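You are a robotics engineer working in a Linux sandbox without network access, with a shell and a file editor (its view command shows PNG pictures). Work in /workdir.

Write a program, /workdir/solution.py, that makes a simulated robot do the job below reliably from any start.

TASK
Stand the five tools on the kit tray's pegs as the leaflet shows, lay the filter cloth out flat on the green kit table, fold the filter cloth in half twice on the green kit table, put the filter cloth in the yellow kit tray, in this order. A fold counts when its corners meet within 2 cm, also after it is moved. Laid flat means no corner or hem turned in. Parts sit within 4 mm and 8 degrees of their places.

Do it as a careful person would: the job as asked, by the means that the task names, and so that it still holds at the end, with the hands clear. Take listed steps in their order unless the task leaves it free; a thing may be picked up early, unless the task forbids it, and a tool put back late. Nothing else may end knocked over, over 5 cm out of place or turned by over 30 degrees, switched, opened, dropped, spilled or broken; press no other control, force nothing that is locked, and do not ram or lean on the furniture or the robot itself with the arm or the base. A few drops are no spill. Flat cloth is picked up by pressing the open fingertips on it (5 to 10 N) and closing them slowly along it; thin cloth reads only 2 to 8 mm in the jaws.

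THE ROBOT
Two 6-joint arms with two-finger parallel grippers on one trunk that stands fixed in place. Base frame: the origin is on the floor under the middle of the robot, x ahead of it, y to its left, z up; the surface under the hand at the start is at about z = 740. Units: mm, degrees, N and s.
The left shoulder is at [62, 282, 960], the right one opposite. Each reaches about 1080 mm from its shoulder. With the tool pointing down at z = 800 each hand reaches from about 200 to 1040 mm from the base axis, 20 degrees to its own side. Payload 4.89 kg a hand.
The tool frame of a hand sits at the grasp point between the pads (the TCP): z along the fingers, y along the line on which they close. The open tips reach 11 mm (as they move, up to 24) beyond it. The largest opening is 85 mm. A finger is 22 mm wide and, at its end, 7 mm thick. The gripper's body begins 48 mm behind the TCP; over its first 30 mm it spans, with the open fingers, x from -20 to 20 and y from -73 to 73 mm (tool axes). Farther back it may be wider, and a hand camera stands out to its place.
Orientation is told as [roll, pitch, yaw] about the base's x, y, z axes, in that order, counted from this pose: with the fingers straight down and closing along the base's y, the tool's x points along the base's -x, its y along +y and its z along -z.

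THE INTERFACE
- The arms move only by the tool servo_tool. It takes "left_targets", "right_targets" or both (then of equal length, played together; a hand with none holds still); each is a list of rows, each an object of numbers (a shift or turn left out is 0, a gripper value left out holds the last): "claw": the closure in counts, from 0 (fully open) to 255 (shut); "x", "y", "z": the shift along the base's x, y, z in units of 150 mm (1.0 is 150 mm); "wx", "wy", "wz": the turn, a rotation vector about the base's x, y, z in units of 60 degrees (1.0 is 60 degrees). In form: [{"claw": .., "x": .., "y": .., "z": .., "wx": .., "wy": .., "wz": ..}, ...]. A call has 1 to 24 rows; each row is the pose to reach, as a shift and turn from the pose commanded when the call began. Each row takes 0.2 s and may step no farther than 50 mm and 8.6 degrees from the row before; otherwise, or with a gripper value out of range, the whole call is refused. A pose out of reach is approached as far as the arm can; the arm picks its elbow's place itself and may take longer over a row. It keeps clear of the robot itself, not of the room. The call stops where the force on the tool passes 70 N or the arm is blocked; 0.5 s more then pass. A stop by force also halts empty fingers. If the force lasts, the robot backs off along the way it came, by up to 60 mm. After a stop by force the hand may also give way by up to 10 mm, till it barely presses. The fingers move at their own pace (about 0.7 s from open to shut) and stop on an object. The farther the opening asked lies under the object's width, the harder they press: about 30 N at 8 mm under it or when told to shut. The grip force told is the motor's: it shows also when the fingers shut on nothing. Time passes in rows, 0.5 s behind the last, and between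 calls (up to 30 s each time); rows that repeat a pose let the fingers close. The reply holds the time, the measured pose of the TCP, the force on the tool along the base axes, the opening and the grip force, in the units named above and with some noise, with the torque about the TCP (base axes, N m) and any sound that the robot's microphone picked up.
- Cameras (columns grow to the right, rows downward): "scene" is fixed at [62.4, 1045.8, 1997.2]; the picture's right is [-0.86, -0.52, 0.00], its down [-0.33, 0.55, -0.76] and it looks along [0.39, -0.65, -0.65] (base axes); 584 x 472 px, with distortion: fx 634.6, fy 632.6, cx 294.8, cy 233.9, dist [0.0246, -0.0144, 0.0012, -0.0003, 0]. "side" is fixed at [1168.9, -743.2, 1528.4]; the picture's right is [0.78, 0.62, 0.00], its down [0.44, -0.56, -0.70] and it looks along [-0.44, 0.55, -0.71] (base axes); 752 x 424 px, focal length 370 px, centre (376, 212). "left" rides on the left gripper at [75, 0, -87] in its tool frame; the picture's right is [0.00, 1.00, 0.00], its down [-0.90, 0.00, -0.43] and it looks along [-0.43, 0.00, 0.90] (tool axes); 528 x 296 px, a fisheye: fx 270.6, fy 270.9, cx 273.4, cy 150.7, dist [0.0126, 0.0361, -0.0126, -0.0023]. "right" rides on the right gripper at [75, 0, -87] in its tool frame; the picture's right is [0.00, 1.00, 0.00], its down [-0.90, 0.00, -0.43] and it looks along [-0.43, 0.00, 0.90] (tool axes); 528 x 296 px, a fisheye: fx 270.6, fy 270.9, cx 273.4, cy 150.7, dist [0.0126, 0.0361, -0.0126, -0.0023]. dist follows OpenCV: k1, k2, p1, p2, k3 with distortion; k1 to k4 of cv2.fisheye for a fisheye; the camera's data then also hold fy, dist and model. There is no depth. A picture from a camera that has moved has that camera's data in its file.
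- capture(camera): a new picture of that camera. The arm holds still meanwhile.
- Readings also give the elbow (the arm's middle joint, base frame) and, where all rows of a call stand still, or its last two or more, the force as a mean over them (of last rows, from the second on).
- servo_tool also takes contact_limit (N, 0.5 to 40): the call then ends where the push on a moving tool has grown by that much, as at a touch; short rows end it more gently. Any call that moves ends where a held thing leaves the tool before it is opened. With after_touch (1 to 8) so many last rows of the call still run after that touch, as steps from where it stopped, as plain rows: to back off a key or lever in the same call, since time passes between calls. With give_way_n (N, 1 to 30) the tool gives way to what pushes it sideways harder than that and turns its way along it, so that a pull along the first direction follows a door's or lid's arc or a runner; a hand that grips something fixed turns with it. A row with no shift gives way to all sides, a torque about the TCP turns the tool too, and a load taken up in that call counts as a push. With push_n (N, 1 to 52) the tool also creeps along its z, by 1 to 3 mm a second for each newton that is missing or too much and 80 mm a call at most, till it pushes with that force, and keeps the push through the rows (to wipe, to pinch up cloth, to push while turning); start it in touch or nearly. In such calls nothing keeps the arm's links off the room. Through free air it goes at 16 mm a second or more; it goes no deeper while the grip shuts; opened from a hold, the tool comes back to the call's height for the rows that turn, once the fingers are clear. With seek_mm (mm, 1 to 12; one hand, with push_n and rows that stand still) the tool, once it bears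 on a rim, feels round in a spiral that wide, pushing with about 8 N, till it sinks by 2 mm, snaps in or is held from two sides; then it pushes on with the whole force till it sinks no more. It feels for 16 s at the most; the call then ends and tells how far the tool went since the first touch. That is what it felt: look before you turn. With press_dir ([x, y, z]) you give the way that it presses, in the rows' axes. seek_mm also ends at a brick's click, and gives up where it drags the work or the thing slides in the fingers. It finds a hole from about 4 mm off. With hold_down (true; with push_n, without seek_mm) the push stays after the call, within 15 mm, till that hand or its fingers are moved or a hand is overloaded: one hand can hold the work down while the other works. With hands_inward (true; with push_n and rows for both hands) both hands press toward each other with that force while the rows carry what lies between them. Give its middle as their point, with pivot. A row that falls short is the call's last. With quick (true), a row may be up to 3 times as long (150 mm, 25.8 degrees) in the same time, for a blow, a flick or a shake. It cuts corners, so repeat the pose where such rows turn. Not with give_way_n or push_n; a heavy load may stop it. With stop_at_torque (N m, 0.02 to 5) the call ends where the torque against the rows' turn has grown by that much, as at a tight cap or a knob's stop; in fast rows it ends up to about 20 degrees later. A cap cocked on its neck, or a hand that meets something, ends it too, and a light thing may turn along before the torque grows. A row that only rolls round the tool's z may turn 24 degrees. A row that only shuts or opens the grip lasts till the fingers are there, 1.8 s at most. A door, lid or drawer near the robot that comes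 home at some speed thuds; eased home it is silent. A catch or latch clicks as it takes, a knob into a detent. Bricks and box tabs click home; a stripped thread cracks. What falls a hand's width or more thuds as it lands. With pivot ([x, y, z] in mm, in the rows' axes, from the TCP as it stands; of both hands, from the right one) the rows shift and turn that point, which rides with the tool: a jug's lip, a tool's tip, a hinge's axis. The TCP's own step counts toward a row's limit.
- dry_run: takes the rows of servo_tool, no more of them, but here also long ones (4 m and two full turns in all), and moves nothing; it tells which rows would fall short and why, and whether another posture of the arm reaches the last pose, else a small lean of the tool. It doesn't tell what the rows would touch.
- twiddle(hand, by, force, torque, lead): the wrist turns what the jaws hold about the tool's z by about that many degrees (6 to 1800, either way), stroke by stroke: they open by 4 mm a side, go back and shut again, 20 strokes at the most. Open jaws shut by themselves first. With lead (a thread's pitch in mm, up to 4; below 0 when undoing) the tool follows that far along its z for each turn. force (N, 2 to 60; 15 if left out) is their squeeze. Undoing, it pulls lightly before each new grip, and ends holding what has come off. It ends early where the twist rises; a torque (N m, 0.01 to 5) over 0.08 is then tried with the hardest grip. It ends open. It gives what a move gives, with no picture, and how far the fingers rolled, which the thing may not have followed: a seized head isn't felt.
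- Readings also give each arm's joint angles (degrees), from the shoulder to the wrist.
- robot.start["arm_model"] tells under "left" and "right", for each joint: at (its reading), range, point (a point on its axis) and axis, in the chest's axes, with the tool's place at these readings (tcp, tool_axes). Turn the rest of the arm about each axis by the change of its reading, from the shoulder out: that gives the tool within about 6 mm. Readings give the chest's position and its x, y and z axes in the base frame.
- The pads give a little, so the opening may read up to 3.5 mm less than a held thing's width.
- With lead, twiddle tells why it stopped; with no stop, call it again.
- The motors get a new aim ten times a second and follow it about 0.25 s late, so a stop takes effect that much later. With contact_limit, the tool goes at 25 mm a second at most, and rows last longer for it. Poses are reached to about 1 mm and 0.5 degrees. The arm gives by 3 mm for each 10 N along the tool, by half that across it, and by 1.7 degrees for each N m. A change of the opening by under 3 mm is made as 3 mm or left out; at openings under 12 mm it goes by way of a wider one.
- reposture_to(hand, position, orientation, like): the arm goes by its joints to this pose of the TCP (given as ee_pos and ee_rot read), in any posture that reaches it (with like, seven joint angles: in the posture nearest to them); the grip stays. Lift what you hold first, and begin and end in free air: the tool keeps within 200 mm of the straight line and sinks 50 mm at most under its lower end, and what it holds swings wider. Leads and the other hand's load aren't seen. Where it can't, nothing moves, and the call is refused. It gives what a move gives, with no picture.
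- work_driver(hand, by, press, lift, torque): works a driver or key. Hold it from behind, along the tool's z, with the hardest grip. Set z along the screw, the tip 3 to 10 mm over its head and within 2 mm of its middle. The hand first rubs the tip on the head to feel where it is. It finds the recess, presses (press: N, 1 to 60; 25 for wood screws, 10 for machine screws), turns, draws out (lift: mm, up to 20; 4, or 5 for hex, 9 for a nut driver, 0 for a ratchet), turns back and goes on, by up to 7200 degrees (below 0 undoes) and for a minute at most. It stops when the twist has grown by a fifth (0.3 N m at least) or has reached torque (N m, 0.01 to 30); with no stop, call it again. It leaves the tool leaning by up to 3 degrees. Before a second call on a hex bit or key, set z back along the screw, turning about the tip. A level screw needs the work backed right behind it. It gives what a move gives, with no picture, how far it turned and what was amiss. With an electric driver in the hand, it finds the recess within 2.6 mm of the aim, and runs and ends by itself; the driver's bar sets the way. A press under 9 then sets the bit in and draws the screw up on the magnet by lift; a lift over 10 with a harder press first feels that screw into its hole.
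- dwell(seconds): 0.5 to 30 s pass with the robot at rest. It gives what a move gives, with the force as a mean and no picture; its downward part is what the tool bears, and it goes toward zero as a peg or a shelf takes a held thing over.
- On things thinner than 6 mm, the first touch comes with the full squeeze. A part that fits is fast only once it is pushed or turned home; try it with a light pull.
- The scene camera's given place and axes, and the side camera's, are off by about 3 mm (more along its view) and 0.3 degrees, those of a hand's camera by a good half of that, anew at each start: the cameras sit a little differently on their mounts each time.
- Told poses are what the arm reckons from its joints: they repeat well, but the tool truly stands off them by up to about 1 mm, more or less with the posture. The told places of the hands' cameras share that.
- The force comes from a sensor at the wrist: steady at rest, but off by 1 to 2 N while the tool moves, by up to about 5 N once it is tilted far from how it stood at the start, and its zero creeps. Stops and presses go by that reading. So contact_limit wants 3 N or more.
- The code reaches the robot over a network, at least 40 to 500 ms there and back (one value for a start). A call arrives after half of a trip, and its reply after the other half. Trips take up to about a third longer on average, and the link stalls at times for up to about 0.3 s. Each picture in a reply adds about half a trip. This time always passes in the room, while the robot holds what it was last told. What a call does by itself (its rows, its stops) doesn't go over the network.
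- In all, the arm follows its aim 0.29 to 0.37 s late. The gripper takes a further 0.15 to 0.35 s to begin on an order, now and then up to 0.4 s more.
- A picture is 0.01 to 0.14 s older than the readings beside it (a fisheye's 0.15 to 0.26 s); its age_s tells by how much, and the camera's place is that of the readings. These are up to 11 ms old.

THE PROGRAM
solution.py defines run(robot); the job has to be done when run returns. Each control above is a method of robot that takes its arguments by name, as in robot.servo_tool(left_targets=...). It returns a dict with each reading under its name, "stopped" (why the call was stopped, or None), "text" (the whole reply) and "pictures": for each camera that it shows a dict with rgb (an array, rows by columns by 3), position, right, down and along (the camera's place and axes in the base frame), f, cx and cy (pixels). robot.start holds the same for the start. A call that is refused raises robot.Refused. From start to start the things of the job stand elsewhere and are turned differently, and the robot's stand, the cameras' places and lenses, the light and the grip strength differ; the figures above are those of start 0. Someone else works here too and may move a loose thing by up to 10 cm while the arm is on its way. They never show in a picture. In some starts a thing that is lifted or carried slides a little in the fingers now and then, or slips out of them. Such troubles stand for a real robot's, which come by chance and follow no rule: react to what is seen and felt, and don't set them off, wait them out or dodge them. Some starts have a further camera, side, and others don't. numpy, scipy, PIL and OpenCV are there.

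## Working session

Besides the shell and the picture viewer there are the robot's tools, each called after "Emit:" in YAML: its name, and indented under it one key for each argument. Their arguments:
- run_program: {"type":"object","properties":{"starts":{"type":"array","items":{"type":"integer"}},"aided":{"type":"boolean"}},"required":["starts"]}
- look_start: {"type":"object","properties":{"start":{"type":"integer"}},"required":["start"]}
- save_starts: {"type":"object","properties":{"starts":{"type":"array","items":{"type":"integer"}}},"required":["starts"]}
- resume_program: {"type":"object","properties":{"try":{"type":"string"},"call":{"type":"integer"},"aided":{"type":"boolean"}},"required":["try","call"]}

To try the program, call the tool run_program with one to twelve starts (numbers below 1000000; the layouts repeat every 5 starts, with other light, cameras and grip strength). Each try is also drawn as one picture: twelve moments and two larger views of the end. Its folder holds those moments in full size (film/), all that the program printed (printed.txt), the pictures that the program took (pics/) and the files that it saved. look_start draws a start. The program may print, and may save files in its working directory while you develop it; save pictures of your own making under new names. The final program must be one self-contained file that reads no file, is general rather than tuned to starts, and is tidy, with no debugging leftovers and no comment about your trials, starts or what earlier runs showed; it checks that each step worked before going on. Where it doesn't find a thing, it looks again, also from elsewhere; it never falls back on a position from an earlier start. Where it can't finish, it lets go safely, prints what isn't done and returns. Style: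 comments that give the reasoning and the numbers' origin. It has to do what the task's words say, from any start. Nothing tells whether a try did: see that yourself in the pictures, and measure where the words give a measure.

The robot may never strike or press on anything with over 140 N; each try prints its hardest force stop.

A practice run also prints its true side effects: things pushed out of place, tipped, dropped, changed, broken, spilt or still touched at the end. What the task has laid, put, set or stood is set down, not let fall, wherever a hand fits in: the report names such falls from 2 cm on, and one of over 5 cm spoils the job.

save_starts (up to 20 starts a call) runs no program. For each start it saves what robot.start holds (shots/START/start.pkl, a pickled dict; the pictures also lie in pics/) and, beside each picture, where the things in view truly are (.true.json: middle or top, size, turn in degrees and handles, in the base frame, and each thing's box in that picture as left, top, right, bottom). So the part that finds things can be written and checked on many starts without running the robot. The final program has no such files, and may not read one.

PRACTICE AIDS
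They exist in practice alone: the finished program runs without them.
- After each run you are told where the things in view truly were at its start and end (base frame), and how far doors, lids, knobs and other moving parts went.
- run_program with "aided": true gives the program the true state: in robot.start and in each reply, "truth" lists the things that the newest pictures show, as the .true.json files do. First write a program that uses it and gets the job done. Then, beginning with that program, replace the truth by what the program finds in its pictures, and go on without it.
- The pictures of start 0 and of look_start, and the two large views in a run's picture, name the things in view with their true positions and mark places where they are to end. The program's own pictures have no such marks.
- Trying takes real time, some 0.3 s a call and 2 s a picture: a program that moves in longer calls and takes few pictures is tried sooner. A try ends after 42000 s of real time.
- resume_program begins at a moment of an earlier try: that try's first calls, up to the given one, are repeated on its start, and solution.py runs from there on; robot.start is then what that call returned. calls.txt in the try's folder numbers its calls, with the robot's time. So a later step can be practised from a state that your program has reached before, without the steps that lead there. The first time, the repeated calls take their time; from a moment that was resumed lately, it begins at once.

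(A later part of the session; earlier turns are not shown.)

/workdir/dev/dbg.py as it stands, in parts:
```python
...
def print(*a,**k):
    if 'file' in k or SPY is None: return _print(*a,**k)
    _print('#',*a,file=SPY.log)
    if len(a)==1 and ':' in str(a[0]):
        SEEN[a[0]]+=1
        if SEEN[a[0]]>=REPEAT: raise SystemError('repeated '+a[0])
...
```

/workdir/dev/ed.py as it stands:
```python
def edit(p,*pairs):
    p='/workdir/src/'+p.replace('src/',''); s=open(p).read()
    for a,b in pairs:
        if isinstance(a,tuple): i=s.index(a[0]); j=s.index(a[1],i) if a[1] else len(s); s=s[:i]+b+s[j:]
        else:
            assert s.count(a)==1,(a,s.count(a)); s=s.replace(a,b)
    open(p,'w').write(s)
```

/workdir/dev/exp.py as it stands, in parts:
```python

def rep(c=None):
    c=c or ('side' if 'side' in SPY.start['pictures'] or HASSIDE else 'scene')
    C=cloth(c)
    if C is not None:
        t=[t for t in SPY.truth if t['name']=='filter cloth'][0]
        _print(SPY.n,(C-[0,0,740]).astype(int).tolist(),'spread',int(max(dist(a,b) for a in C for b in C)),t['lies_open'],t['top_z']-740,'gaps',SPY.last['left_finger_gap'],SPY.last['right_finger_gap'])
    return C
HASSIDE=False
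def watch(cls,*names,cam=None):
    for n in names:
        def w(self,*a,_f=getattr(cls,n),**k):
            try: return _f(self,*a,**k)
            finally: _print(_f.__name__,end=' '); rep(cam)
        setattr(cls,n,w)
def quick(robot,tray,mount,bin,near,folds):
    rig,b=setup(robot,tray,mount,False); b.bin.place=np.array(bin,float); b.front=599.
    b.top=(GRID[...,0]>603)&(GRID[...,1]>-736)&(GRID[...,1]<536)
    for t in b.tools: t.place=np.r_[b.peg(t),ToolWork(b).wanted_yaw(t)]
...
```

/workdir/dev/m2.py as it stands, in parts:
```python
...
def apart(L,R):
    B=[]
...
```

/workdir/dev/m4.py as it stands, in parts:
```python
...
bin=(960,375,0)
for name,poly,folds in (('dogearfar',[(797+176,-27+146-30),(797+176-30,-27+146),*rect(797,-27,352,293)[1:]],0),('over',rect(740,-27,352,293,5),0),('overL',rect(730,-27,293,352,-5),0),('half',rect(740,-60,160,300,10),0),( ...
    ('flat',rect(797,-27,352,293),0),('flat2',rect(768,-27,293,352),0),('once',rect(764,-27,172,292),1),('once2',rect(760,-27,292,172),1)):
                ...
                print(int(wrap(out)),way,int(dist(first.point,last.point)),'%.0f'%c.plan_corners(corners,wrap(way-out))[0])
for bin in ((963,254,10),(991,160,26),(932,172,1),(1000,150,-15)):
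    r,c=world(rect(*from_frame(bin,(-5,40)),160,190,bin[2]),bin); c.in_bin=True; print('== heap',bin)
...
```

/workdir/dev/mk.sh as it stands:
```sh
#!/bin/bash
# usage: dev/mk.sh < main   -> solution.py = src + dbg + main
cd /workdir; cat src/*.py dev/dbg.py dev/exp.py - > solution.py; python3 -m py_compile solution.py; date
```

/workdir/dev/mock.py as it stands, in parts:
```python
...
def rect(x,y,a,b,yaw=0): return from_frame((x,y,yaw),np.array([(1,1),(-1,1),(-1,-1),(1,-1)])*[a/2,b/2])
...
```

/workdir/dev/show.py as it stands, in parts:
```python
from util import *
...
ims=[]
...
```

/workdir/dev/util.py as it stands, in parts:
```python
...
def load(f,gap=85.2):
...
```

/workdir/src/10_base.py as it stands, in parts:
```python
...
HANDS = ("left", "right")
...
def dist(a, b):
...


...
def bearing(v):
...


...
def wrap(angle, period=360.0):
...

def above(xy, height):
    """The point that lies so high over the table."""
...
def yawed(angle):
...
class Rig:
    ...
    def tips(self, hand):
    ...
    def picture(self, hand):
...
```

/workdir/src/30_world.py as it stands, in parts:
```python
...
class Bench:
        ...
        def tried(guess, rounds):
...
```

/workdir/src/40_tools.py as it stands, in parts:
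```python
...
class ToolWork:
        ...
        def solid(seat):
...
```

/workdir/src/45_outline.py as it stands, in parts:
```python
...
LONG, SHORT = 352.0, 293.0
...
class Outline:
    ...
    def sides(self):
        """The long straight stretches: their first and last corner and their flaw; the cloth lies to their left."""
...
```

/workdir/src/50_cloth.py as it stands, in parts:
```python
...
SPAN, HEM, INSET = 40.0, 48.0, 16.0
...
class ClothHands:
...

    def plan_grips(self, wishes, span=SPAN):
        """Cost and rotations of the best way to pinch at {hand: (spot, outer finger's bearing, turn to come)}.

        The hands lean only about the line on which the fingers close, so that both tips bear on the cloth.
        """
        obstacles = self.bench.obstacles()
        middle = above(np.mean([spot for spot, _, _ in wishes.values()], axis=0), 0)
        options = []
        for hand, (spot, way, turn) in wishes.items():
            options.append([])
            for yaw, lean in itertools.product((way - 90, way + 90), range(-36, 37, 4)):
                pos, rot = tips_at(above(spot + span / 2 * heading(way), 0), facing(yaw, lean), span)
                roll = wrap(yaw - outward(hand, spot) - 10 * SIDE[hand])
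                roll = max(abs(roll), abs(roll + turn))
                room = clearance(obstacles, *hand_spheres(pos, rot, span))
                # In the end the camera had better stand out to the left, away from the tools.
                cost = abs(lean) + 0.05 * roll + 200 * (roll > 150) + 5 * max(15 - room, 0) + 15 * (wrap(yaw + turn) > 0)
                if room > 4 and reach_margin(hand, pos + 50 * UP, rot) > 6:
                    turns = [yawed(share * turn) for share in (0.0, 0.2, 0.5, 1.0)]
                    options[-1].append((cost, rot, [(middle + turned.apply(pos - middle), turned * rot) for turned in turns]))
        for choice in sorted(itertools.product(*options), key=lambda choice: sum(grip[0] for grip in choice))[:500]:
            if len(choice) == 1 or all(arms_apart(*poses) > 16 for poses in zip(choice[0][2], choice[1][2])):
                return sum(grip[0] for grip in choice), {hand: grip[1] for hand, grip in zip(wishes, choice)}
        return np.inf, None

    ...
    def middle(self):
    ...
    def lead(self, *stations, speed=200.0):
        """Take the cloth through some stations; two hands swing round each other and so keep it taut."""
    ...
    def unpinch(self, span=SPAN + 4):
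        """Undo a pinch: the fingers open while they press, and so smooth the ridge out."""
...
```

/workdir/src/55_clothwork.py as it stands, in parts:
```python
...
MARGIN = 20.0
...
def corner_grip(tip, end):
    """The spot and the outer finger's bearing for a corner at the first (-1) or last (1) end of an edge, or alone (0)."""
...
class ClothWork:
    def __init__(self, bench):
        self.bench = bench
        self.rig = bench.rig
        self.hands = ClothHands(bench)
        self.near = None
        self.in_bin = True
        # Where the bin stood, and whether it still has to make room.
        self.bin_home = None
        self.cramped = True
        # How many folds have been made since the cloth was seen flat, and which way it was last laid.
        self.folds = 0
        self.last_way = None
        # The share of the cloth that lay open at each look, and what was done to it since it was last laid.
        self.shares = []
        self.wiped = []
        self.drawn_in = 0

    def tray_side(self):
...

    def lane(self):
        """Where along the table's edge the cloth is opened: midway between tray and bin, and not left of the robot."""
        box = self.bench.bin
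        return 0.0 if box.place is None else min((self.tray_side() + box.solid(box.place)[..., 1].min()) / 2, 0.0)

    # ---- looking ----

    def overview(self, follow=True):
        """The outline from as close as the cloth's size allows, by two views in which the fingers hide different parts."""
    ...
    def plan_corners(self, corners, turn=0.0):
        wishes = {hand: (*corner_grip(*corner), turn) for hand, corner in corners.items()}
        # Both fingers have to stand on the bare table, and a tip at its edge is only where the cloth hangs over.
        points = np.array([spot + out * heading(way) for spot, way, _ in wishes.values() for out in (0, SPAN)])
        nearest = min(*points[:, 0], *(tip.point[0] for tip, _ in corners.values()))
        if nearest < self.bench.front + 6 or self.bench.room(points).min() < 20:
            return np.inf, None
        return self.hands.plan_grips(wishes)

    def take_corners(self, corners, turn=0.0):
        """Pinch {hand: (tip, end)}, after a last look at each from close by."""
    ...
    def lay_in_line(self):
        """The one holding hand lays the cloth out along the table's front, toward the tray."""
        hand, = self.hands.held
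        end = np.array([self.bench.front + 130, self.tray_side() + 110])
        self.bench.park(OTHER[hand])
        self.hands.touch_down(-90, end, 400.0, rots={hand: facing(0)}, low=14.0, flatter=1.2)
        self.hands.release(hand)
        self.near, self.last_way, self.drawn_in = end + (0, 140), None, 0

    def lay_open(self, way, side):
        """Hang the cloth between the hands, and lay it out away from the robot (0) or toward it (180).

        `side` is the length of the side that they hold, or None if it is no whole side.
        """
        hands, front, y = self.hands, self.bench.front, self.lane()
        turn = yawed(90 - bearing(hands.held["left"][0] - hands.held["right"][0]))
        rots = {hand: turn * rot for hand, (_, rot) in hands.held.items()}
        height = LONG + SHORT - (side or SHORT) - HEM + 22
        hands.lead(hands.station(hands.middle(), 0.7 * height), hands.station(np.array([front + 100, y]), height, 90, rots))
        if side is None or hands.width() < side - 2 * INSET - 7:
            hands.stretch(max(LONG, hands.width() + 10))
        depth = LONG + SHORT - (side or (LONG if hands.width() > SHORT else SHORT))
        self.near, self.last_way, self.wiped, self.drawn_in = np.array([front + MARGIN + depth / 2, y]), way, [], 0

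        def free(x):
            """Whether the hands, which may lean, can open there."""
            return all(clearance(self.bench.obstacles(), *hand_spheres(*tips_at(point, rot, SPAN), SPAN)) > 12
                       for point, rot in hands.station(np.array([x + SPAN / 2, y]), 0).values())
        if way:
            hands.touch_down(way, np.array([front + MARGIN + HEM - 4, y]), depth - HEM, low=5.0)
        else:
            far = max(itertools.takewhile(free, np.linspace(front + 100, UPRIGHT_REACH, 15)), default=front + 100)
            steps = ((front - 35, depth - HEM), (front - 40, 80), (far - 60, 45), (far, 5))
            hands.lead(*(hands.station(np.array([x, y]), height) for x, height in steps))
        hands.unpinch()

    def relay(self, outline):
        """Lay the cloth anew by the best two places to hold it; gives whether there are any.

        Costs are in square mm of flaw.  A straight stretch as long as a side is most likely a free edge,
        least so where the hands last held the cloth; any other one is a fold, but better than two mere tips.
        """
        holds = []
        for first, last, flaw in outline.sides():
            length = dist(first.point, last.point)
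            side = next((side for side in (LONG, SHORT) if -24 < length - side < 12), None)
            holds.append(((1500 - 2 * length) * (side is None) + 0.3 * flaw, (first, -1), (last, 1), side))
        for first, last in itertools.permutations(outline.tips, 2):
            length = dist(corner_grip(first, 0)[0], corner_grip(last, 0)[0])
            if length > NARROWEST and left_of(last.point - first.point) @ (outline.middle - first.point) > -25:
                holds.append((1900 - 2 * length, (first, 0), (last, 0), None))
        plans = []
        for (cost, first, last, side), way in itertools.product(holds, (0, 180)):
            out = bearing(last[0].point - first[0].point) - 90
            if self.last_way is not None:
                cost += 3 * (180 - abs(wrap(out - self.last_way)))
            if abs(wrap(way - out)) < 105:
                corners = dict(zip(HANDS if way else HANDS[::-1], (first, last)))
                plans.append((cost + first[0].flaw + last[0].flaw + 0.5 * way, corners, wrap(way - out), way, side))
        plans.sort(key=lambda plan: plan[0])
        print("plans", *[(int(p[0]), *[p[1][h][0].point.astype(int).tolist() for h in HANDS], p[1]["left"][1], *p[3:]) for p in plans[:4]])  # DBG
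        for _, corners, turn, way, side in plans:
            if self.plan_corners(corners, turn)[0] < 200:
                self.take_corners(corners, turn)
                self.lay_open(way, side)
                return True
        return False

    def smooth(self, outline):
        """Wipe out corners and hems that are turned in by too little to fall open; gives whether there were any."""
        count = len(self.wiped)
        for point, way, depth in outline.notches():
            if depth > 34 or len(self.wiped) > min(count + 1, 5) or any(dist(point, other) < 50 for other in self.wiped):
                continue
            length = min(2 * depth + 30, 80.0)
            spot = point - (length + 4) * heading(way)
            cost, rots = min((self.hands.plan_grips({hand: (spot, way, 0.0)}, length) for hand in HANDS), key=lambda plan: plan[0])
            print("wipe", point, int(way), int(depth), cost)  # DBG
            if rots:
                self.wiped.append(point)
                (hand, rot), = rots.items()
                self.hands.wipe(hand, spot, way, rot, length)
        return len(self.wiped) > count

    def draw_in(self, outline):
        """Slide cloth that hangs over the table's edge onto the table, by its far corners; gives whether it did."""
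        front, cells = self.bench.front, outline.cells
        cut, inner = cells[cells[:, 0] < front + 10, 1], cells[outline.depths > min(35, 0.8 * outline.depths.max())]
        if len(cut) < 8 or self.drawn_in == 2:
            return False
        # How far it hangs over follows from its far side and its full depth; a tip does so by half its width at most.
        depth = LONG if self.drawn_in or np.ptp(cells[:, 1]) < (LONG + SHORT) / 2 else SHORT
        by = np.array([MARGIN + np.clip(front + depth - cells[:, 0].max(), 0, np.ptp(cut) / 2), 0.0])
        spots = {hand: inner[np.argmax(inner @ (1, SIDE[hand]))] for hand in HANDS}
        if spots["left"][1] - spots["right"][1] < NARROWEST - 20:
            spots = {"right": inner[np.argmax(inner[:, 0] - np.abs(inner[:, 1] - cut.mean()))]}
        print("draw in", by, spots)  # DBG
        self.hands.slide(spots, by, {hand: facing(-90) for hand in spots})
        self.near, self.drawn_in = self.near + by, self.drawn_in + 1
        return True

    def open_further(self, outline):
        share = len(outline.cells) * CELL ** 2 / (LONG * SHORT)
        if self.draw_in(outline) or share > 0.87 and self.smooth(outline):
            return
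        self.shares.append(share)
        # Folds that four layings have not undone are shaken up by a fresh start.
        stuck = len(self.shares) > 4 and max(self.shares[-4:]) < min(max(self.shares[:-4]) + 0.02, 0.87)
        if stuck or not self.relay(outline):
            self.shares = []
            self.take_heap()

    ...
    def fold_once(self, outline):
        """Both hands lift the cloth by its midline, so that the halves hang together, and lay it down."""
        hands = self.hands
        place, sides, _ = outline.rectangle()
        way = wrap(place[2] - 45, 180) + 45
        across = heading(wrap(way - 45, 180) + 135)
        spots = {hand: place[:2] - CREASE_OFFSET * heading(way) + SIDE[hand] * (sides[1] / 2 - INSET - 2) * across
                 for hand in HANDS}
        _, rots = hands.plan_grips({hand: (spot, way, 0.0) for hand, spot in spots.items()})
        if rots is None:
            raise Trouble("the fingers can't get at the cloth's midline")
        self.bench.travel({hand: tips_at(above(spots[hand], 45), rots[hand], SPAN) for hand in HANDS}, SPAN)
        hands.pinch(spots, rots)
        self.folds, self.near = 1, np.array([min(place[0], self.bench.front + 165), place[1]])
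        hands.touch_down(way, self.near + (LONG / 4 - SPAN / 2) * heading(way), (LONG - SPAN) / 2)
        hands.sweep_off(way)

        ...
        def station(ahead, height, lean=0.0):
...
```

```bash
cd /workdir; cat dev/c2.sh; grep "^#" runs/042_start9/log.txt | head -50 | cut -c1-160; bash dev/c2.sh 42 9 | cut -c1-220 | head -150
```

```text
#!/bin/bash
# shortest cloth log
cat /workdir/runs/$(printf %03d $1)_start${2:-*}/log.txt | sed -n '/take_heap\|overview/,$p' | grep -E "^#|PIC.*overview|pinch<|lift_out|draw_free|take_edge|slide<|stopped|leant|wipe" | awk '/PIC.*overview/{c++; if(c%2) next} {print}' | grep -v -E "pinch<.* g(39|40)\." | sed 's/array//g; s/ F\[[^]]*\]//g; s/overview<advance//; s/np.float64//g' | cut -c1-${W:-165}
# crevice tool seat [-2.  0.] 0.9466402205989067
# crevice tool peg [-0.3 -0.8]
# tap (0, 0) 4.100000000000023
# blower cone seat [-2.2 -0.5] 0.9281684560951312
# blower cone peg [ 0.9 -0.8]
# tap (0, 0) 4.100000000000023
# dusting brush seat [-0.5 -2. ] 0.8987157957803305
# dusting brush peg [-0.3 -0.1]
# tap (0, 0) 4.100000000000023
# stepped adaptor: stopped in row 12 (right hand): the held thing left the tool; the commanded pose is now the measured one
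# stepped adaptor seat [0. 0.] 0.9604337749731013
# stepped adaptor peg [ 0.2 -2.5]
# tap (0, 0) 21.899999999999977
# proud 0.4075576297822181
# upholstery tool seat [ 0.  -2.8] 0.6650692304836854
# upholstery tool peg [ 0.8 -1.1]
# tap (0, 0) 3.5
# offs [[0.6, 0.0, 0.8], [0.0, 2.1, 0.0], [0.1, 1.0, 0.0], [0.0, -0.6, 0.0], [-0.4, -0.6, 0.5]] [np.float64(0.81), np.float64(0.91), np.float64(0.91), np.float6
# heap bare 0.0
# bin [1068.4  120.1  -13.8] [-109.4  258.9   13.8]
# bin [959. 379.   0.] [0. 0. 0.]
# folds 0 excess [ -72.7 -123.5] fill 0.948 flaws [127, 201, 5939, 1102] [736.9 -38.6 109.8]
# draw in [27.  0.] {'left': array([794.,  92.]), 'right': array([ 736., -156.])}
# folds 0 excess [ -82.5 -106. ] fill 0.942 flaws [97, 169, 8391, 1002] [760.  -32.  113.2]
# plans (767, [609, 55], [743, -201], -1, 180, 293.0) (1412, [847, 135], [611, 58], -1, 180, None) (1736, [848, 135], [734, -198], 0, 0, None) (1772, [848, 135]
# left corner [609.3  55. ] -199 136 -> [611.   58.8] -199 134
# right corner [ 744.  -201.7] -107 363 -> [ 742.  -206.7] -113 173
# folds 0 excess [-56.8 -68.8] fill 0.992 flaws [214, 1183, 1405, 75] [748.4 -36.2  87.6]
# plans (1301, [874, 105], [833, -197], 1, 0, None) (1671, [873, 106], [834, -196], 0, 0, None) (1738, [635, 113], [873, 106], 1, 0, None) (1828, [873, 106], [6
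# right corner [ 833.4 -197.4] -53 125 -> [ 831.6 -196.9] -53 82
# left corner [874.7 105.6] 39 73 -> [875.2 110.1] 41 65
# folds 0 excess [-43.8 -40. ] fill 1.000 flaws [77, 11, 444, 112] [733.8 -25.8  90.6]
# draw in [101.   0.] {'left': array([826.,  94.]), 'right': array([ 828., -144.])}
# folds 0 excess [-45.7 -26.5] fill 1.007 flaws [467, 79, 753, 101] [826.2 -25.9  90.1]
# plans (798, [973, -178], [693, -180], 1, 0, 293.0) (888, [693, -180], [973, -178], -1, 180, 293.0) (1657, [693, 128], [692, -180], -1, 180, None) (1701, [958,
# left corner [ 693.  -180.9] -134 78 -> [ 691.  -180.9] -134 110
# right corner [ 973.  -178.8] -44 321 -> [ 973.  -180.8] -44 238
# filter cloth: the arms would touch each other
# folds 0 excess [-44.2 -27.8] fill 1.002 flaws [470, 46, 858, 68] [828.6 -33.8  88.5]
# plans (957, [969, -187], [692, -184], 1, 0, 293.0) (1047, [692, -184], [969, -187], -1, 180, 293.0) (1493, [967, 118], [956, -184], 1, 0, 293.0) (1584, [701, 
# left corner [ 692.9 -184.8] -135 42 -> [ 690.9 -184.8] -135 26
# right corner [ 969.2 -187.6] -45 384 -> [ 969.  -185.3] -45 287
# filter cloth: the arms would touch each other
# folds 0 excess [-45.5 -27.8] fill 1.000 flaws [520, 46, 559, 98] [828.  -34.6  88.8]
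# plans (879, [963, -186], [693, -189], 1, 0, 293.0) (969, [693, -189], [963, -186], -1, 180, 293.0) (1479, [967, 117], [953, -186], 1, 0, 293.0) (1611, [700, 1
# left corner [ 693.1 -189. ] -134 36 -> [ 691.1 -189. ] -134 27
# right corner [ 963.2 -186.8] -44 381 -> [ 968.2 -185.8] -41 386
# filter cloth: the arms would touch each other
# folds 0 excess [-43.2 -27.2] fill 1.003 flaws [550, 82, 562, 70] [827.1 -39.5  89.4]
# plans (994, [963, -195], [692, -192], 1, 0, 293.0) (1084, [692, -192], [963, -195], -1, 180, 293.0) (1657, [696, 115], [693, -193], -1, 180, None) (1669, [962
# heap bare 0.0
149 t277/839 lift_out<empty_bin R [948.7,115.6,75.9] [-3,-37,53] g0.0/27
150 t279/851 lift_out<empty_bin R [948.7,115.6,69.5] [-4,-38,53] g0.0/27
151 t295/961 draw_free<lift_out L [921.1,306.4,436.6] [0,-18,-8] g1.9/31
152 t296/969 lift_out<empty_bin R [948.8,115.7,95.7] [-3,-36,53] g0.0/26
# bin [1068.4  120.1  -13.8] [-109.4  258.9   13.8]
# bin [959. 379.   0.] [0. 0. 0.]
175 PIC 45 right  [[828,135,1],[644,79,1],[804,-160,4],[783,-3,10]] 0.43 45.0
# folds 0 excess [ -72.7 -123.5] fill 0.948 flaws [127, 201, 5939, 1102] [736.9 -38.6 109.8]
# draw in [27.  0.] {'left': ([794.,  92.]), 'right': ([ 736., -156.])}
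176 t345/1107 slide<draw_in L [794.9,92.3,33.3] [0,0,-90] g0.0/17 R [735.6,-156.5,34.2] [0,0,-90] g0.0/27
177 t347/1118 slide<draw_in L [822.4,91.5,25.0] [0,0,-90] g0.0/17 R [763.2,-156.5,27.6] [0,0,-90] g0.0/27
183 PIC 47 right  [[846,136,4],[642,72,1],[836,-169,8],[804,-2,10]] 0.46 31.0
# folds 0 excess [ -82.5 -106. ] fill 0.942 flaws [97, 169, 8391, 1002] [760.  -32.  113.2]
# plans (767, [609, 55], [743, -201], -1, 180, 293.0) (1412, [847, 135], [611, 58], -1, 180, None) (1736, [848, 135], [734, -198], 0, 0, None) (1772, [848, 135], [83
# left corner [609.3  55. ] -199 136 -> [611.   58.8] -199 134
# right corner [ 744.  -201.7] -107 363 -> [ 742.  -206.7] -113 173
188 t368/1195 pinch<take_corners L [661.1,64.9,26.5] [0,0,-64] g3.0/33 R [777.4,-169.9,28.1] [0,0,-62] g4.2/33
192 t381/1316 unpinch<lay_open L [645.2,103.9,24.5] [0,0,-90] g44.5/1 R [644.9,-159.0,26.5] [1,0,-89] g44.1/0
198 PIC 51 right  [[873,108,1],[667,108,2],[706,-207,11],[836,-167,4]] 0.64 30.0
# folds 0 excess [-56.8 -68.8] fill 0.992 flaws [214, 1183, 1405, 75] [748.4 -36.2  87.6]
# plans (1301, [874, 105], [833, -197], 1, 0, None) (1671, [873, 106], [834, -196], 0, 0, None) (1738, [635, 113], [873, 106], 1, 0, None) (1828, [873, 106], [635, 1
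# right corner [ 833.4 -197.4] -53 125 -> [ 831.6 -196.9] -53 82
# left corner [874.7 105.6] 39 73 -> [875.2 110.1] 41 65
203 t402/1426 pinch<take_corners L [827.2,100.3,26.0] [0,-4,-96] g2.7/11 R [785.9,-185.7,27.6] [0,32,-98] g3.4/33
205 t406/1485 stretch<lay_open L [701.8,121.9,346.0] [0,-4,-88] g2.7/10 R [701.9,-186.1,348.5] [0,32,-90] g3.4/33 stopped in row 5 (left hand): TOUCH
207 t414/1575 unpinch<lay_open L [867.3,120.1,23.8] [0,-4,-88] g44.5/1 R [867.1,-184.3,29.0] [0,32,-90] g44.5/0
213 PIC 55 right  [[835,124,2],[604,117,10],[597,-136,3],[876,-165,1]] 0.79 19.0
# folds 0 excess [-43.8 -40. ] fill 1.000 flaws [77, 11, 444, 112] [733.8 -25.8  90.6]
# draw in [101.   0.] {'left': ([826.,  94.]), 'right': ([ 828., -144.])}
214 t428/1623 slide<draw_in L [824.9,94.1,34.6] [4,-1,-90] g0.0/27 R [828.5,-144.3,33.5] [0,0,-90] g0.0/19
215 t432/1663 slide<draw_in L [925.7,94.6,25.7] [4,-1,-90] g0.0/26 R [929.4,-143.4,26.7] [0,0,-90] g0.0/20
221 PIC 57 right  [[933,125,2],[703,118,10],[696,-136,3],[977,-163,1]] 0.79 19.0
# folds 0 excess [-45.7 -26.5] fill 1.007 flaws [467, 79, 753, 101] [826.2 -25.9  90.1]
# plans (798, [973, -178], [693, -180], 1, 0, 293.0) (888, [693, -180], [973, -178], -1, 180, 293.0) (1657, [693, 128], [692, -180], -1, 180, None) (1701, [958, 130]
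# left corner [ 693.  -180.9] -134 78 -> [ 691.  -180.9] -134 110
# right corner [ 973.  -178.8] -44 321 -> [ 973.  -180.8] -44 238
226 t455/1803 pinch<take_corners L [705.0,-134.9,26.4] [0,-4,0] g8.4/5 R [954.4,-132.0,28.3] [0,-8,0] g4.6/20
# filter cloth: the arms would touch each other
227 t457/1839 unpinch<recover L [704.7,-155.5,23.8] [0,-4,0] g44.8/1 R [954.0,-153.0,25.3] [0,-8,0] g44.5/0
238 PIC 65 right  [[939,113,1],[711,113,10],[693,-145,4],[978,-165,1]] 0.77 16.0
# folds 0 excess [-44.2 -27.8] fill 1.002 flaws [470, 46, 858, 68] [828.6 -33.8  88.5]
# plans (957, [969, -187], [692, -184], 1, 0, 293.0) (1047, [692, -184], [969, -187], -1, 180, 293.0) (1493, [967, 118], [956, -184], 1, 0, 293.0) (1584, [701, 123],
# left corner [ 692.9 -184.8] -135 42 -> [ 690.9 -184.8] -135 26
# right corner [ 969.2 -187.6] -45 384 -> [ 969.  -185.3] -45 287
243 t486/1997 pinch<take_corners L [706.4,-137.5,26.6] [0,-4,-1] g6.1/25 R [952.2,-138.4,27.3] [0,-4,0] g4.9/21
# filter cloth: the arms would touch each other
244 t489/2035 unpinch<recover L [706.4,-158.5,24.5] [0,-4,-1] g44.5/0 R [951.8,-160.8,24.7] [0,-4,-1] g44.1/0
255 PIC 73 right  [[939,112,1],[710,110,10],[695,-150,4],[977,-175,1]] 0.78 15.0
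# folds 0 excess [-45.5 -27.8] fill 1.000 flaws [520, 46, 559, 98] [828.  -34.6  88.8]
# plans (879, [963, -186], [693, -189], 1, 0, 293.0) (969, [693, -189], [963, -186], -1, 180, 293.0) (1479, [967, 117], [953, -186], 1, 0, 293.0) (1611, [700, 121], 
# left corner [ 693.1 -189. ] -134 36 -> [ 691.1 -189. ] -134 27
# right corner [ 963.2 -186.8] -44 381 -> [ 968.2 -185.8] -41 386
260 t517/2168 pinch<take_corners L [705.8,-142.2,26.8] [0,-4,0] g5.7/26 R [946.6,-139.7,27.5] [0,-4,0] g7.6/10
# filter cloth: the arms would touch each other
261 t520/2200 unpinch<recover L [705.9,-162.7,24.1] [0,-4,0] g44.5/0 R [945.9,-160.8,25.3] [0,-4,0] g44.5/0
272 PIC 81 right  [[935,111,1],[706,104,10],[696,-155,4],[977,-180,7]] 0.78 15.0
# folds 0 excess [-43.2 -27.2] fill 1.003 flaws [550, 82, 562, 70] [827.1 -39.5  89.4]
# plans (994, [963, -195], [692, -192], 1, 0, 293.0) (1084, [692, -192], [963, -195], -1, 180, 293.0) (1657, [696, 115], [693, -193], -1, 180, None) (1669, [962, 118
# left corner [ 692.9 -192.9] -135 77 -> [ 690.9 -192.9] -135 22
# right corner [ 963.3 -195.6] -45 436 -> [ 970.8 -193.4] -45 374
277 t552/2365 pinch<take_corners L [705.1,-145.8,26.7] [0,-4,0] g6.1/18 R [946.4,-147.6,27.4] [0,-4,-1] g6.1/21
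# filter cloth: the arms would touch each other
```

```bash
cd /workdir; python3 dev/show.py 42 9 44,45,50,51,56,57,58,59 2 760; grep -n "slide_bin" runs/042_start9/log.txt | cut -c1-200
```

```text
177:158 t314/1047 gauge_box<slide_bin L [800.6,197.8,260.5] [0,0,0] F[-1,-1,0] g0.0/26
178:159 PIC 40 left gauge_box<slide_bin [[828,135,1],[644,79,1],[804,-160,4],[783,-3,10]] 0.43 45.0
179:160 t315/1050 gauge_box<slide_bin L [800.6,56.6,259.6] [0,0,0] F[-1,0,0] g0.0/27
180:161 PIC 41 left gauge_box<slide_bin [[828,135,1],[644,79,1],[804,-160,4],[783,-3,10]] 0.43 45.0
182:162 t319/1057 slide_bin<make_room L [967.3,145.4,81.6] [8,0,-104] F[0,0,0] g55.5/0
183:163 t321/1059 slide_bin<make_room L [967.1,145.1,51.3] [8,0,-104] F[0,0,-1] g55.5/0
184:164 t323/1062 jaws<slide_bin L [966.2,145.4,51.8] [8,0,-104] F[0,0,0] g18.6/31
185:165 t326/1068 slide_bin<make_room L [857.7,378.6,50.2] [0,0,-90] F[0,-1,0] g17.1/26
186:166 t328/1070 jaws<slide_bin L [857.7,378.5,50.7] [0,0,-90] F[0,0,0] g45.6/0
187:167 t329/1072 slide_bin<make_room L [857.9,378.7,90.7] [0,0,-90] F[0,0,0] g45.6/0
188:168 t332/1077 gauge_box<slide_bin L [800.9,448.7,260.1] [0,0,0] F[0,0,0] g0.0/18
189:169 PIC 42 left gauge_box<slide_bin [[828,135,1],[644,79,1],[804,-160,4],[783,-3,10]] 0.43 45.0
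190:170 t333/1081 gauge_box<slide_bin L [800.5,308.4,259.6] [0,0,0] F[0,0,0] g0.0/17
191:171 PIC 43 left gauge_box<slide_bin [[828,135,1],[644,79,1],[804,-160,4],[783,-3,10]] 0.43 45.0
```

View /workdir/tmp/a.png

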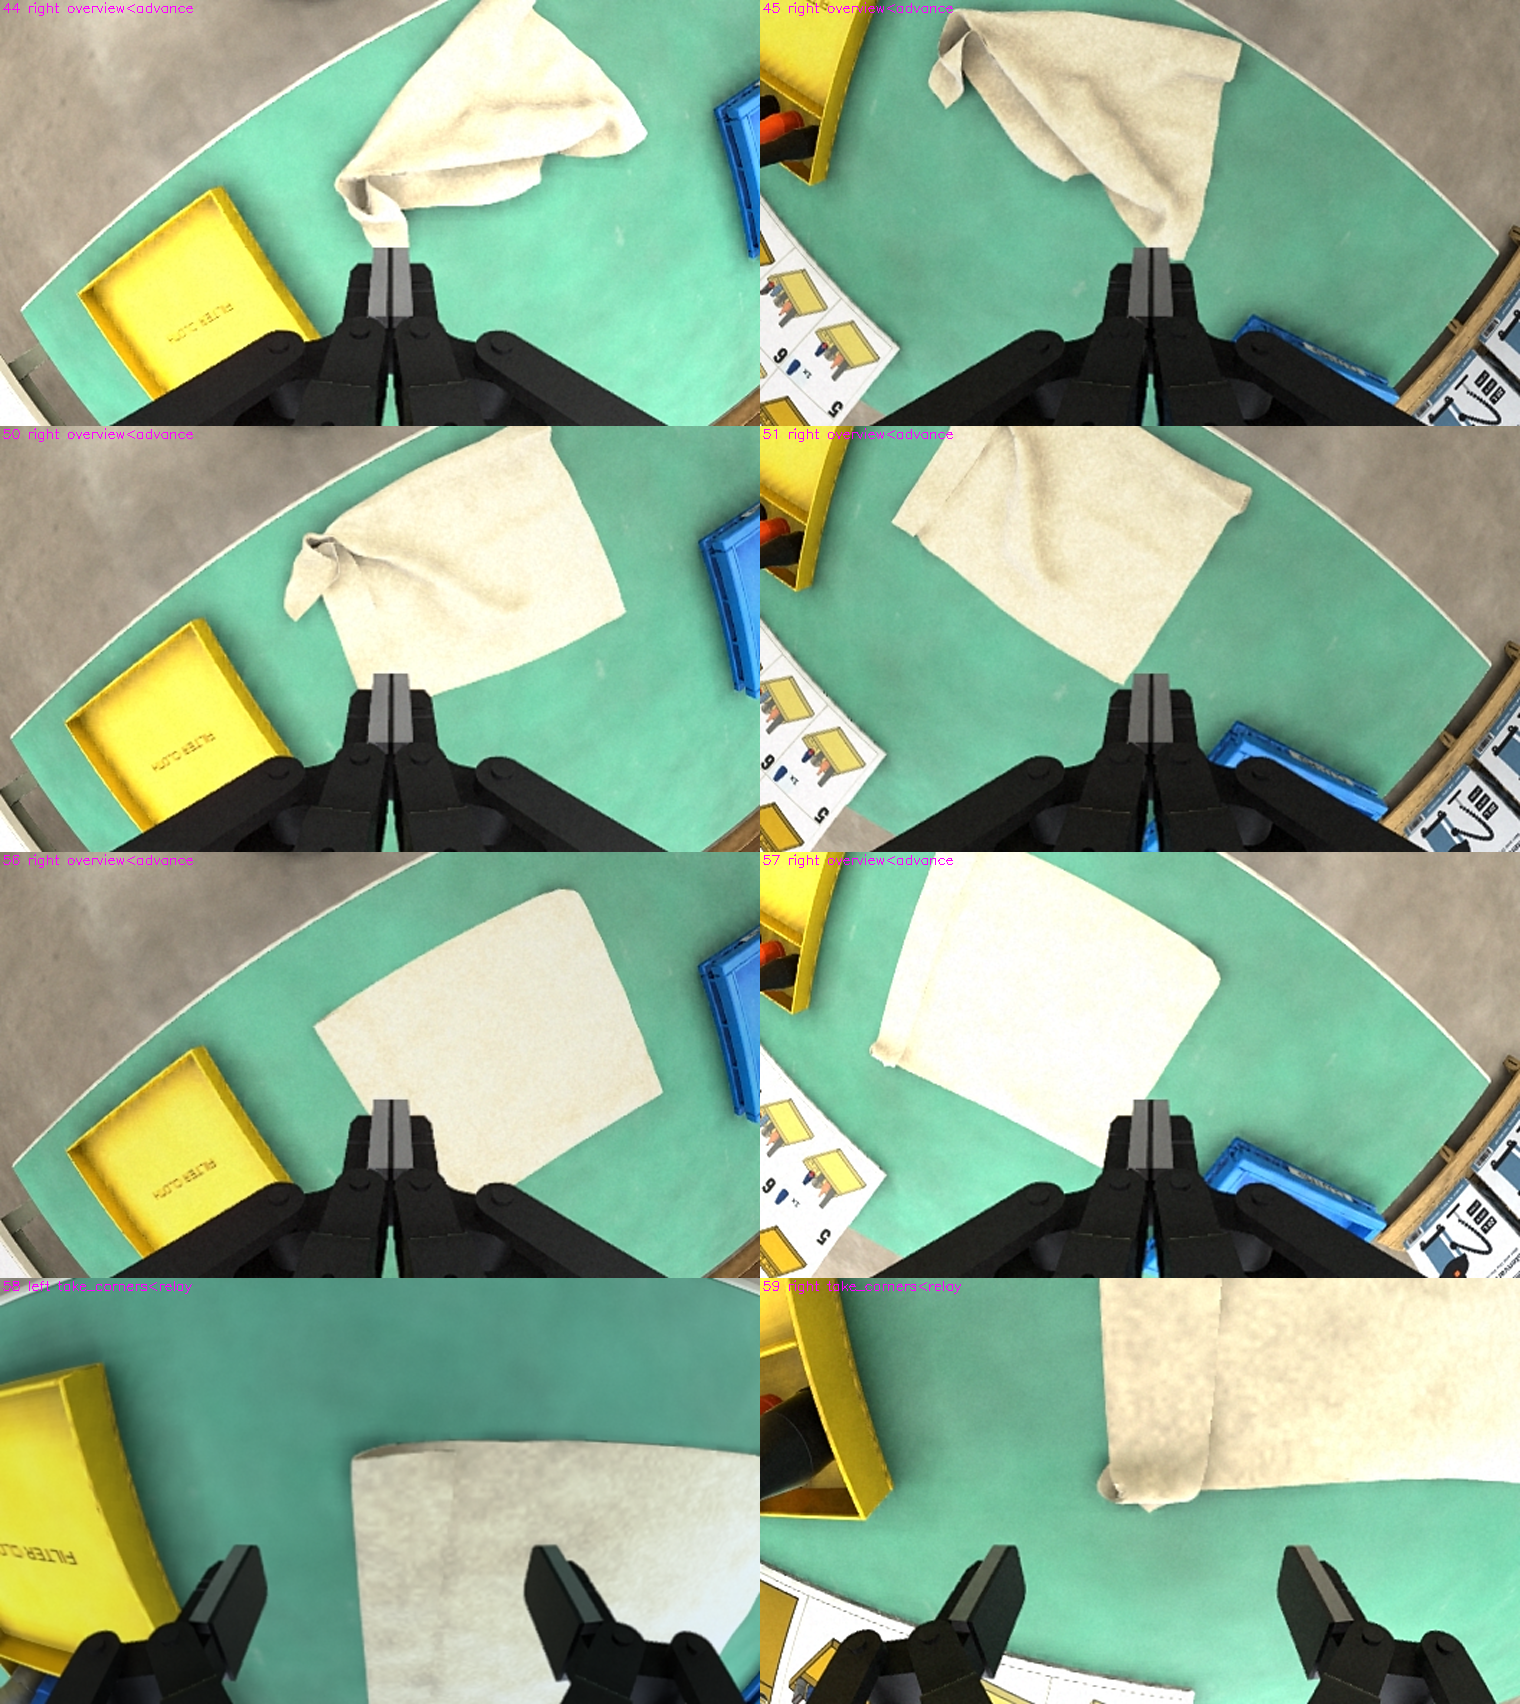

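```bash
cd /workdir/dev && python3 - <<'E'
from ed import edit
edit('50_cloth.py',
('def plan_grips(self, wishes, span=SPAN):','def plan_grips(self, wishes, span=SPAN, turn=0.0, pivot=None):'),
('''{hand: (spot, outer finger's bearing, turn to come)}.

''','''{hand: (spot, outer finger's bearing)}.

        The hands may have to `turn` together afterwards, with their middle over `pivot`.
'''),
('The hands lean only about the line','They lean only about the line'),
('[spot for spot, _, _ in wishes.values()], axis=0), 0)\n','''[spot for spot, _ in wishes.values()], axis=0), 0)
        stages = [(middle, yawed(0))] + [(above(pivot, 0), yawed(share * turn)) for share in (0, 0.2, 0.5, 1) if turn]
'''),
('for hand, (spot, way, turn) in wishes.items():','for hand, (spot, way) in wishes.items():'),
('''                    turns = [yawed(share * turn) for share in (0.0, 0.2, 0.5, 1.0)]
                    options[-1].append((cost, rot, [(middle + turned.apply(pos - middle), turned * rot) for turned in turns]))
''','''                    options[-1].append((cost, rot, [(at + turned.apply(pos - middle), turned * rot) for at, turned in stages]))
'''))
edit('55_clothwork.py',
('''        # How many folds have been made since the cloth was seen flat, and which way it was last laid.
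        self.folds = 0
        self.last_way = None
''','''        # How many folds have been made since the cloth was seen flat.
        self.folds = 0
        # Which way the sides now face by which it was held, back to the last laying that opened it further.
        self.tried = []
'''),
('''    def lane(self):
        """Where along the table's edge the cloth is opened: midway between tray and bin, and not left of the robot."""
        box = self.bench.bin
        return 0.0 if box.place is None else min((self.tray_side() + box.solid(box.place)[..., 1].min()) / 2, 0.0)
''','''    def lane(self):
        """Where the cloth is hung up to be opened: midway between tray and bin, and not left of the robot."""
        box = self.bench.bin
        y = 0.0 if box.place is None else (self.tray_side() + box.solid(box.place)[..., 1].min()) / 2
        return np.array([self.bench.front + 100, min(y, 0.0)])
'''),
('{hand: (*corner_grip(*corner), turn) for hand','{hand: corner_grip(*corner) for hand'),
('for spot, way, _ in wishes.values() for out','for spot, way in wishes.values() for out'),
('return self.hands.plan_grips(wishes)','return self.hands.plan_grips(wishes, turn=turn, pivot=self.lane())'),
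('self.near, self.last_way, self.drawn_in = end + (0, 140), None, 0','self.near, self.tried, self.drawn_in = end + (0, 140), [], 0'),
('self.bench.front, self.lane()\n','self.bench.front, self.lane()[1]\n'),
('hands.lead(hands.station(hands.middle(), 0.7 * height), hands.station(np.array([front + 100, y]), height, 90, rots))',
 'hands.lead(hands.station(self.lane(), 0.85 * height), hands.station(self.lane(), height, 90, rots))'),
('self.near, self.last_way, self.wiped, self.drawn_in = np.array([front + MARGIN + depth / 2, y]), way, [], 0','self.near, self.wiped, self.drawn_in = np.array([front + MARGIN + depth / 2, y]), [], 0'),
(('        Costs are in square mm of flaw.','        for first, last in itertools.permutations(outline.tips'),
'''        Costs are in square mm of flaw.  A straight stretch as long as a side is most likely a free edge, above all
        where it last hung lowest; any other one is a fold or ends in a hem, but is better than two mere tips.
        A hem only falls open when the opposite side is held, so each side gets its turn.
        """
        holds = []
        for first, last, flaw in outline.sides():
            length = dist(first.point, last.point)
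            side = LONG if length > SHORT + 8 else SHORT
            miss = abs(side - length)
            holds.append((15 * min(miss, 40) + 3 * miss + 0.3 * flaw, (first, -1), (last, 1), side if miss < 16 else None))
'''),
('''            if self.last_way is not None:
                cost += 3 * (180 - abs(wrap(out - self.last_way)))
''','''            apart = np.abs(wrap(out - np.array(self.tried)))
            cost += 3 * np.sum(180 - apart[-1:]) + 500 * np.sum(apart[:-1] < 45)
'''),
('corners, wrap(way - out), way, side))','corners, out, way, side))'),
('''        for _, corners, turn, way, side in plans:
            if self.plan_corners(corners, turn)[0] < 200:
                self.take_corners(corners, turn)
                self.lay_open(way, side)
''','''        for _, corners, out, way, side in plans:
            turn = wrap(way - out)
            if self.plan_corners(corners, turn)[0] < 200:
                self.tried.append(out)
                self.take_corners(corners, turn)
                self.lay_open(way, side)
                self.tried = [out + turn for out in self.tried]
'''),
('{hand: (spot, way, 0.0)}, length)','{hand: (spot, way)}, length)'),
('{hand: (spot, way, 0.0) for hand, spot in spots.items()}','{hand: (spot, way) for hand, spot in spots.items()}'),
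('0, np.ptp(cut) / 2), 0.0])','0, min(np.ptp(cut) / 2, 45)), 0.0])'),
('''        self.shares.append(share)
''','''        if share > max(self.shares, default=0.0) + 0.04:
            self.tried = self.tried[-1:]
        self.shares.append(share)
'''))
s=open('m4.py').read()
s=s.replace("('over',rect","('farside',rect(833,-26,284,306),0),('over',rect")
s=s[:s.index("for bin in ((963")]
open('m4.py','w').write(s)
E
python3 m4.py 2>&1 | cut -c1-200 | grep -v "^folds\|corner"; python3 -c "
import pickle; M=pickle.load(open('/workdir/runs/042_start9/meta.pkl','rb')); print(M[51]['mount'].round(3).tolist())"; ls /workdir/shots/9/pics
```

```text
== dogearfar
wipe [973. 119.] 45 22 9.597905561197184
plans (183, [973, -174], [621, -174], 1, 0, 352.0) (238, [620, 119], [621, -175], -1, 180, 293.0) (273, [621, -174], [973, -174], -1, 180, 352.0) (990, [972, 109], [973, -174], 1, 0, 293.0)
t 43
== farside
plans (203, [691, 127], [975, 126], 1, 0, 293.0) (223, [975, -179], [691, -179], 1, 0, 293.0) (293, [975, 126], [691, 127], -1, 180, 293.0) (313, [691, -179], [975, -179], -1, 180, 293.0)
t 34
== over
draw in [43.  0.] {'left': array([870.,  94.]), 'right': array([ 888., -126.])}
t 14
== overL
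draw in [22.  0.] {'left': array([852., 104.]), 'right': array([ 830., -174.])}
t 13
== half
plans (336, [793, 101], [845, -194], 1, 0, 293.0) (418, [634, 73], [686, -221], -1, 180, 293.0) (1553, [634, 73], [845, -193], 0, 0, None) (1580, [792, 102], [845, -193], 0, 0, None)
       arms apart 208 links clear 19 left j3 46 right j2 53 ['unpinch', 'lay_open'] [ 12  62  48 111  89 -77] [ -2  58  65 121  54  87]
t 25
== tri
plans (1716, [799, -50], [639, -184], 1, 0, None) (1766, [658, 109], [799, -49], 1, 0, None) (1899, [638, 104], [621, -175], -1, 180, 293.0) (2379, [644, 112], [627, -184], 0, 180, None)
t 32
== triover
draw in [48.  0.] {'left': array([844.,  78.]), 'right': array([ 844., -112.])}
t 14
== flat
t 22
== flat2
       arms apart 23 links clear 131 left j3 45 right j3 15 ['lead', 'touch_down'] [36 49 47 97 89 36] [ 8 55 37 97 90  8]
t 21
== once
slid [  3.5   0.  180. ]
t 47
== once2
slid [ -0.5   0.  180. ]
t 44
-89 0 352 inf
-89 180 352 16
0 0 294 49
90 0 352 inf
90 180 352 50
-179 180 296 9
-90 0 292 inf
-90 180 292 8
0 0 352 36
90 0 292 inf
90 180 292 38
-179 180 352 9
-83 0 352 inf
-83 180 352 20
5 0 292 inf
96 0 351 inf
96 180 351 50
-174 180 293 9
[1.278, 1.222, 0.779, 0.156, -0.056, -0.017]
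000_left.json
000_left.png
000_left.true.json
000_right.json
000_right.png
000_right.true.json
000_scene.json
000_scene.png
000_scene.true.json
000_side.json
000_side.png
000_side.true.json
```

```bash
cd /workdir && cat >> dev/exp.py <<'E'
def snap(rig,side=False):
    for h in HANDS: rig.picture(h)
    if side: rep()
def base42(robot,near=(750,-36),folds=0):
    c=quick(robot,(805,-424,0),[1.278,1.222,0.779,0.156,-0.056,-0.017],(959,379,0),near,folds)
    c.cramped=False; c.bin_home=np.array([1068.4,120.1,-13.8]); return c
E
dev/mk.sh <<'E'
LIMIT=900
def run(robot):
    c=base42(robot); h=c.hands; rig=c.rig; c.tried=[180]
    def lay(way,side):
        front,y=c.bench.front,c.lane()[1]
        snap(rig)
        turn=yawed(90-bearing(h.held["left"][0]-h.held["right"][0])); rots={k:turn*r for k,(_,r) in h.held.items()}
        h.lead(h.station(c.lane(),260),h.station(c.lane(),300,90,rots)); snap(rig,True)
        st=lambda x,z: h.station(np.array([x,y]),z)
        h.lead(st(front-35,245),st(front-40,80),st(785,45)); snap(rig,True)
        h.lead(st(845,5)); snap(rig,True)
        h.unpinch(); snap(rig,True)
    c.lay_open=lay
    c.relay(c.overview()); c.overview()
E
```

```text
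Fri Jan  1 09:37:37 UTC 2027
```

Emit:
resume_program:
  try: "042_start9"
  call: 198
  aided: true

```text
start 9: the program ran to its end; ended at 428 s after 33 calls; force stops 0; side effects: wk bin was pushed out of place; picture: runs/043_start9/film.png
truly, at the start (base frame, mm): crevice tool middle [817.0, 353.0, 807.0], turned -112.0 degrees; blower cone middle [734.0, 161.0, 792.0], turned -83.0 degrees; dusting brush middle [802.0, 238.0, 778.0], turned -73.0 degrees; stepped adaptor middle [644.0, 212.0, 781.0], turned -99.0 degrees; upholstery tool middle [746.0, 78.0, 777.0], turned -112.0 degrees; filter cloth middle [935.0, 259.0, 762.0], its own corners [[880.0, 209.0, 741.0], [946.0, 144.0, 741.0], [991.0, 259.0, 791.0], [870.0, 377.0, 748.0]], 20% lying open; green kit table top [965.0, -100.0, 740.0], turned -90.0 degrees; yellow kit tray top [762.0, -425.0, 744.0], turned -90.0 degrees; kit tray middle [805.0, -425.0, 755.0], turned -90.0 degrees
truly, at the end (base frame, mm): crevice tool middle [919.0, -325.0, 811.0], turned -90.0 degrees; blower cone middle [918.0, -368.0, 796.0], turned -48.0 degrees; dusting brush middle [919.0, -422.0, 782.0], turned -40.0 degrees; stepped adaptor middle [918.0, -477.0, 785.0], turned 28.0 degrees; upholstery tool middle [918.0, -522.0, 781.0], turned -89.0 degrees; filter cloth middle [740.0, -44.0, 743.0], its own corners [[892.0, 121.0, 741.0], [605.0, 113.0, 750.0], [603.0, -107.0, 743.0], [877.0, -160.0, 741.0]], 80% lying open; green kit table top [965.0, -100.0, 740.0], turned -90.0 degrees; yellow kit tray top [763.0, -424.0, 744.0], turned -90.0 degrees
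15 [[705, 124, 281], [729, 113, 55], [642, -93, 66], [708, -161, 289]] spread 360 0.13 317.0 gaps 2.3 3.4
19 [[788, 122, 31], [595, 115, -44], [586, -96, -39], [790, -161, 38]] spread 347 0.59 66.0 gaps 2.3 3.4
23 [[858, 123, 1], [602, 114, 10], [600, -107, 3], [853, -161, 1]] spread 372 0.75 26.0 gaps 2.3 3.4
28 [[892, 121, 1], [605, 113, 10], [603, -107, 3], [877, -160, 1]] spread 385 0.8 27.0 gaps 43.7 44.1
```

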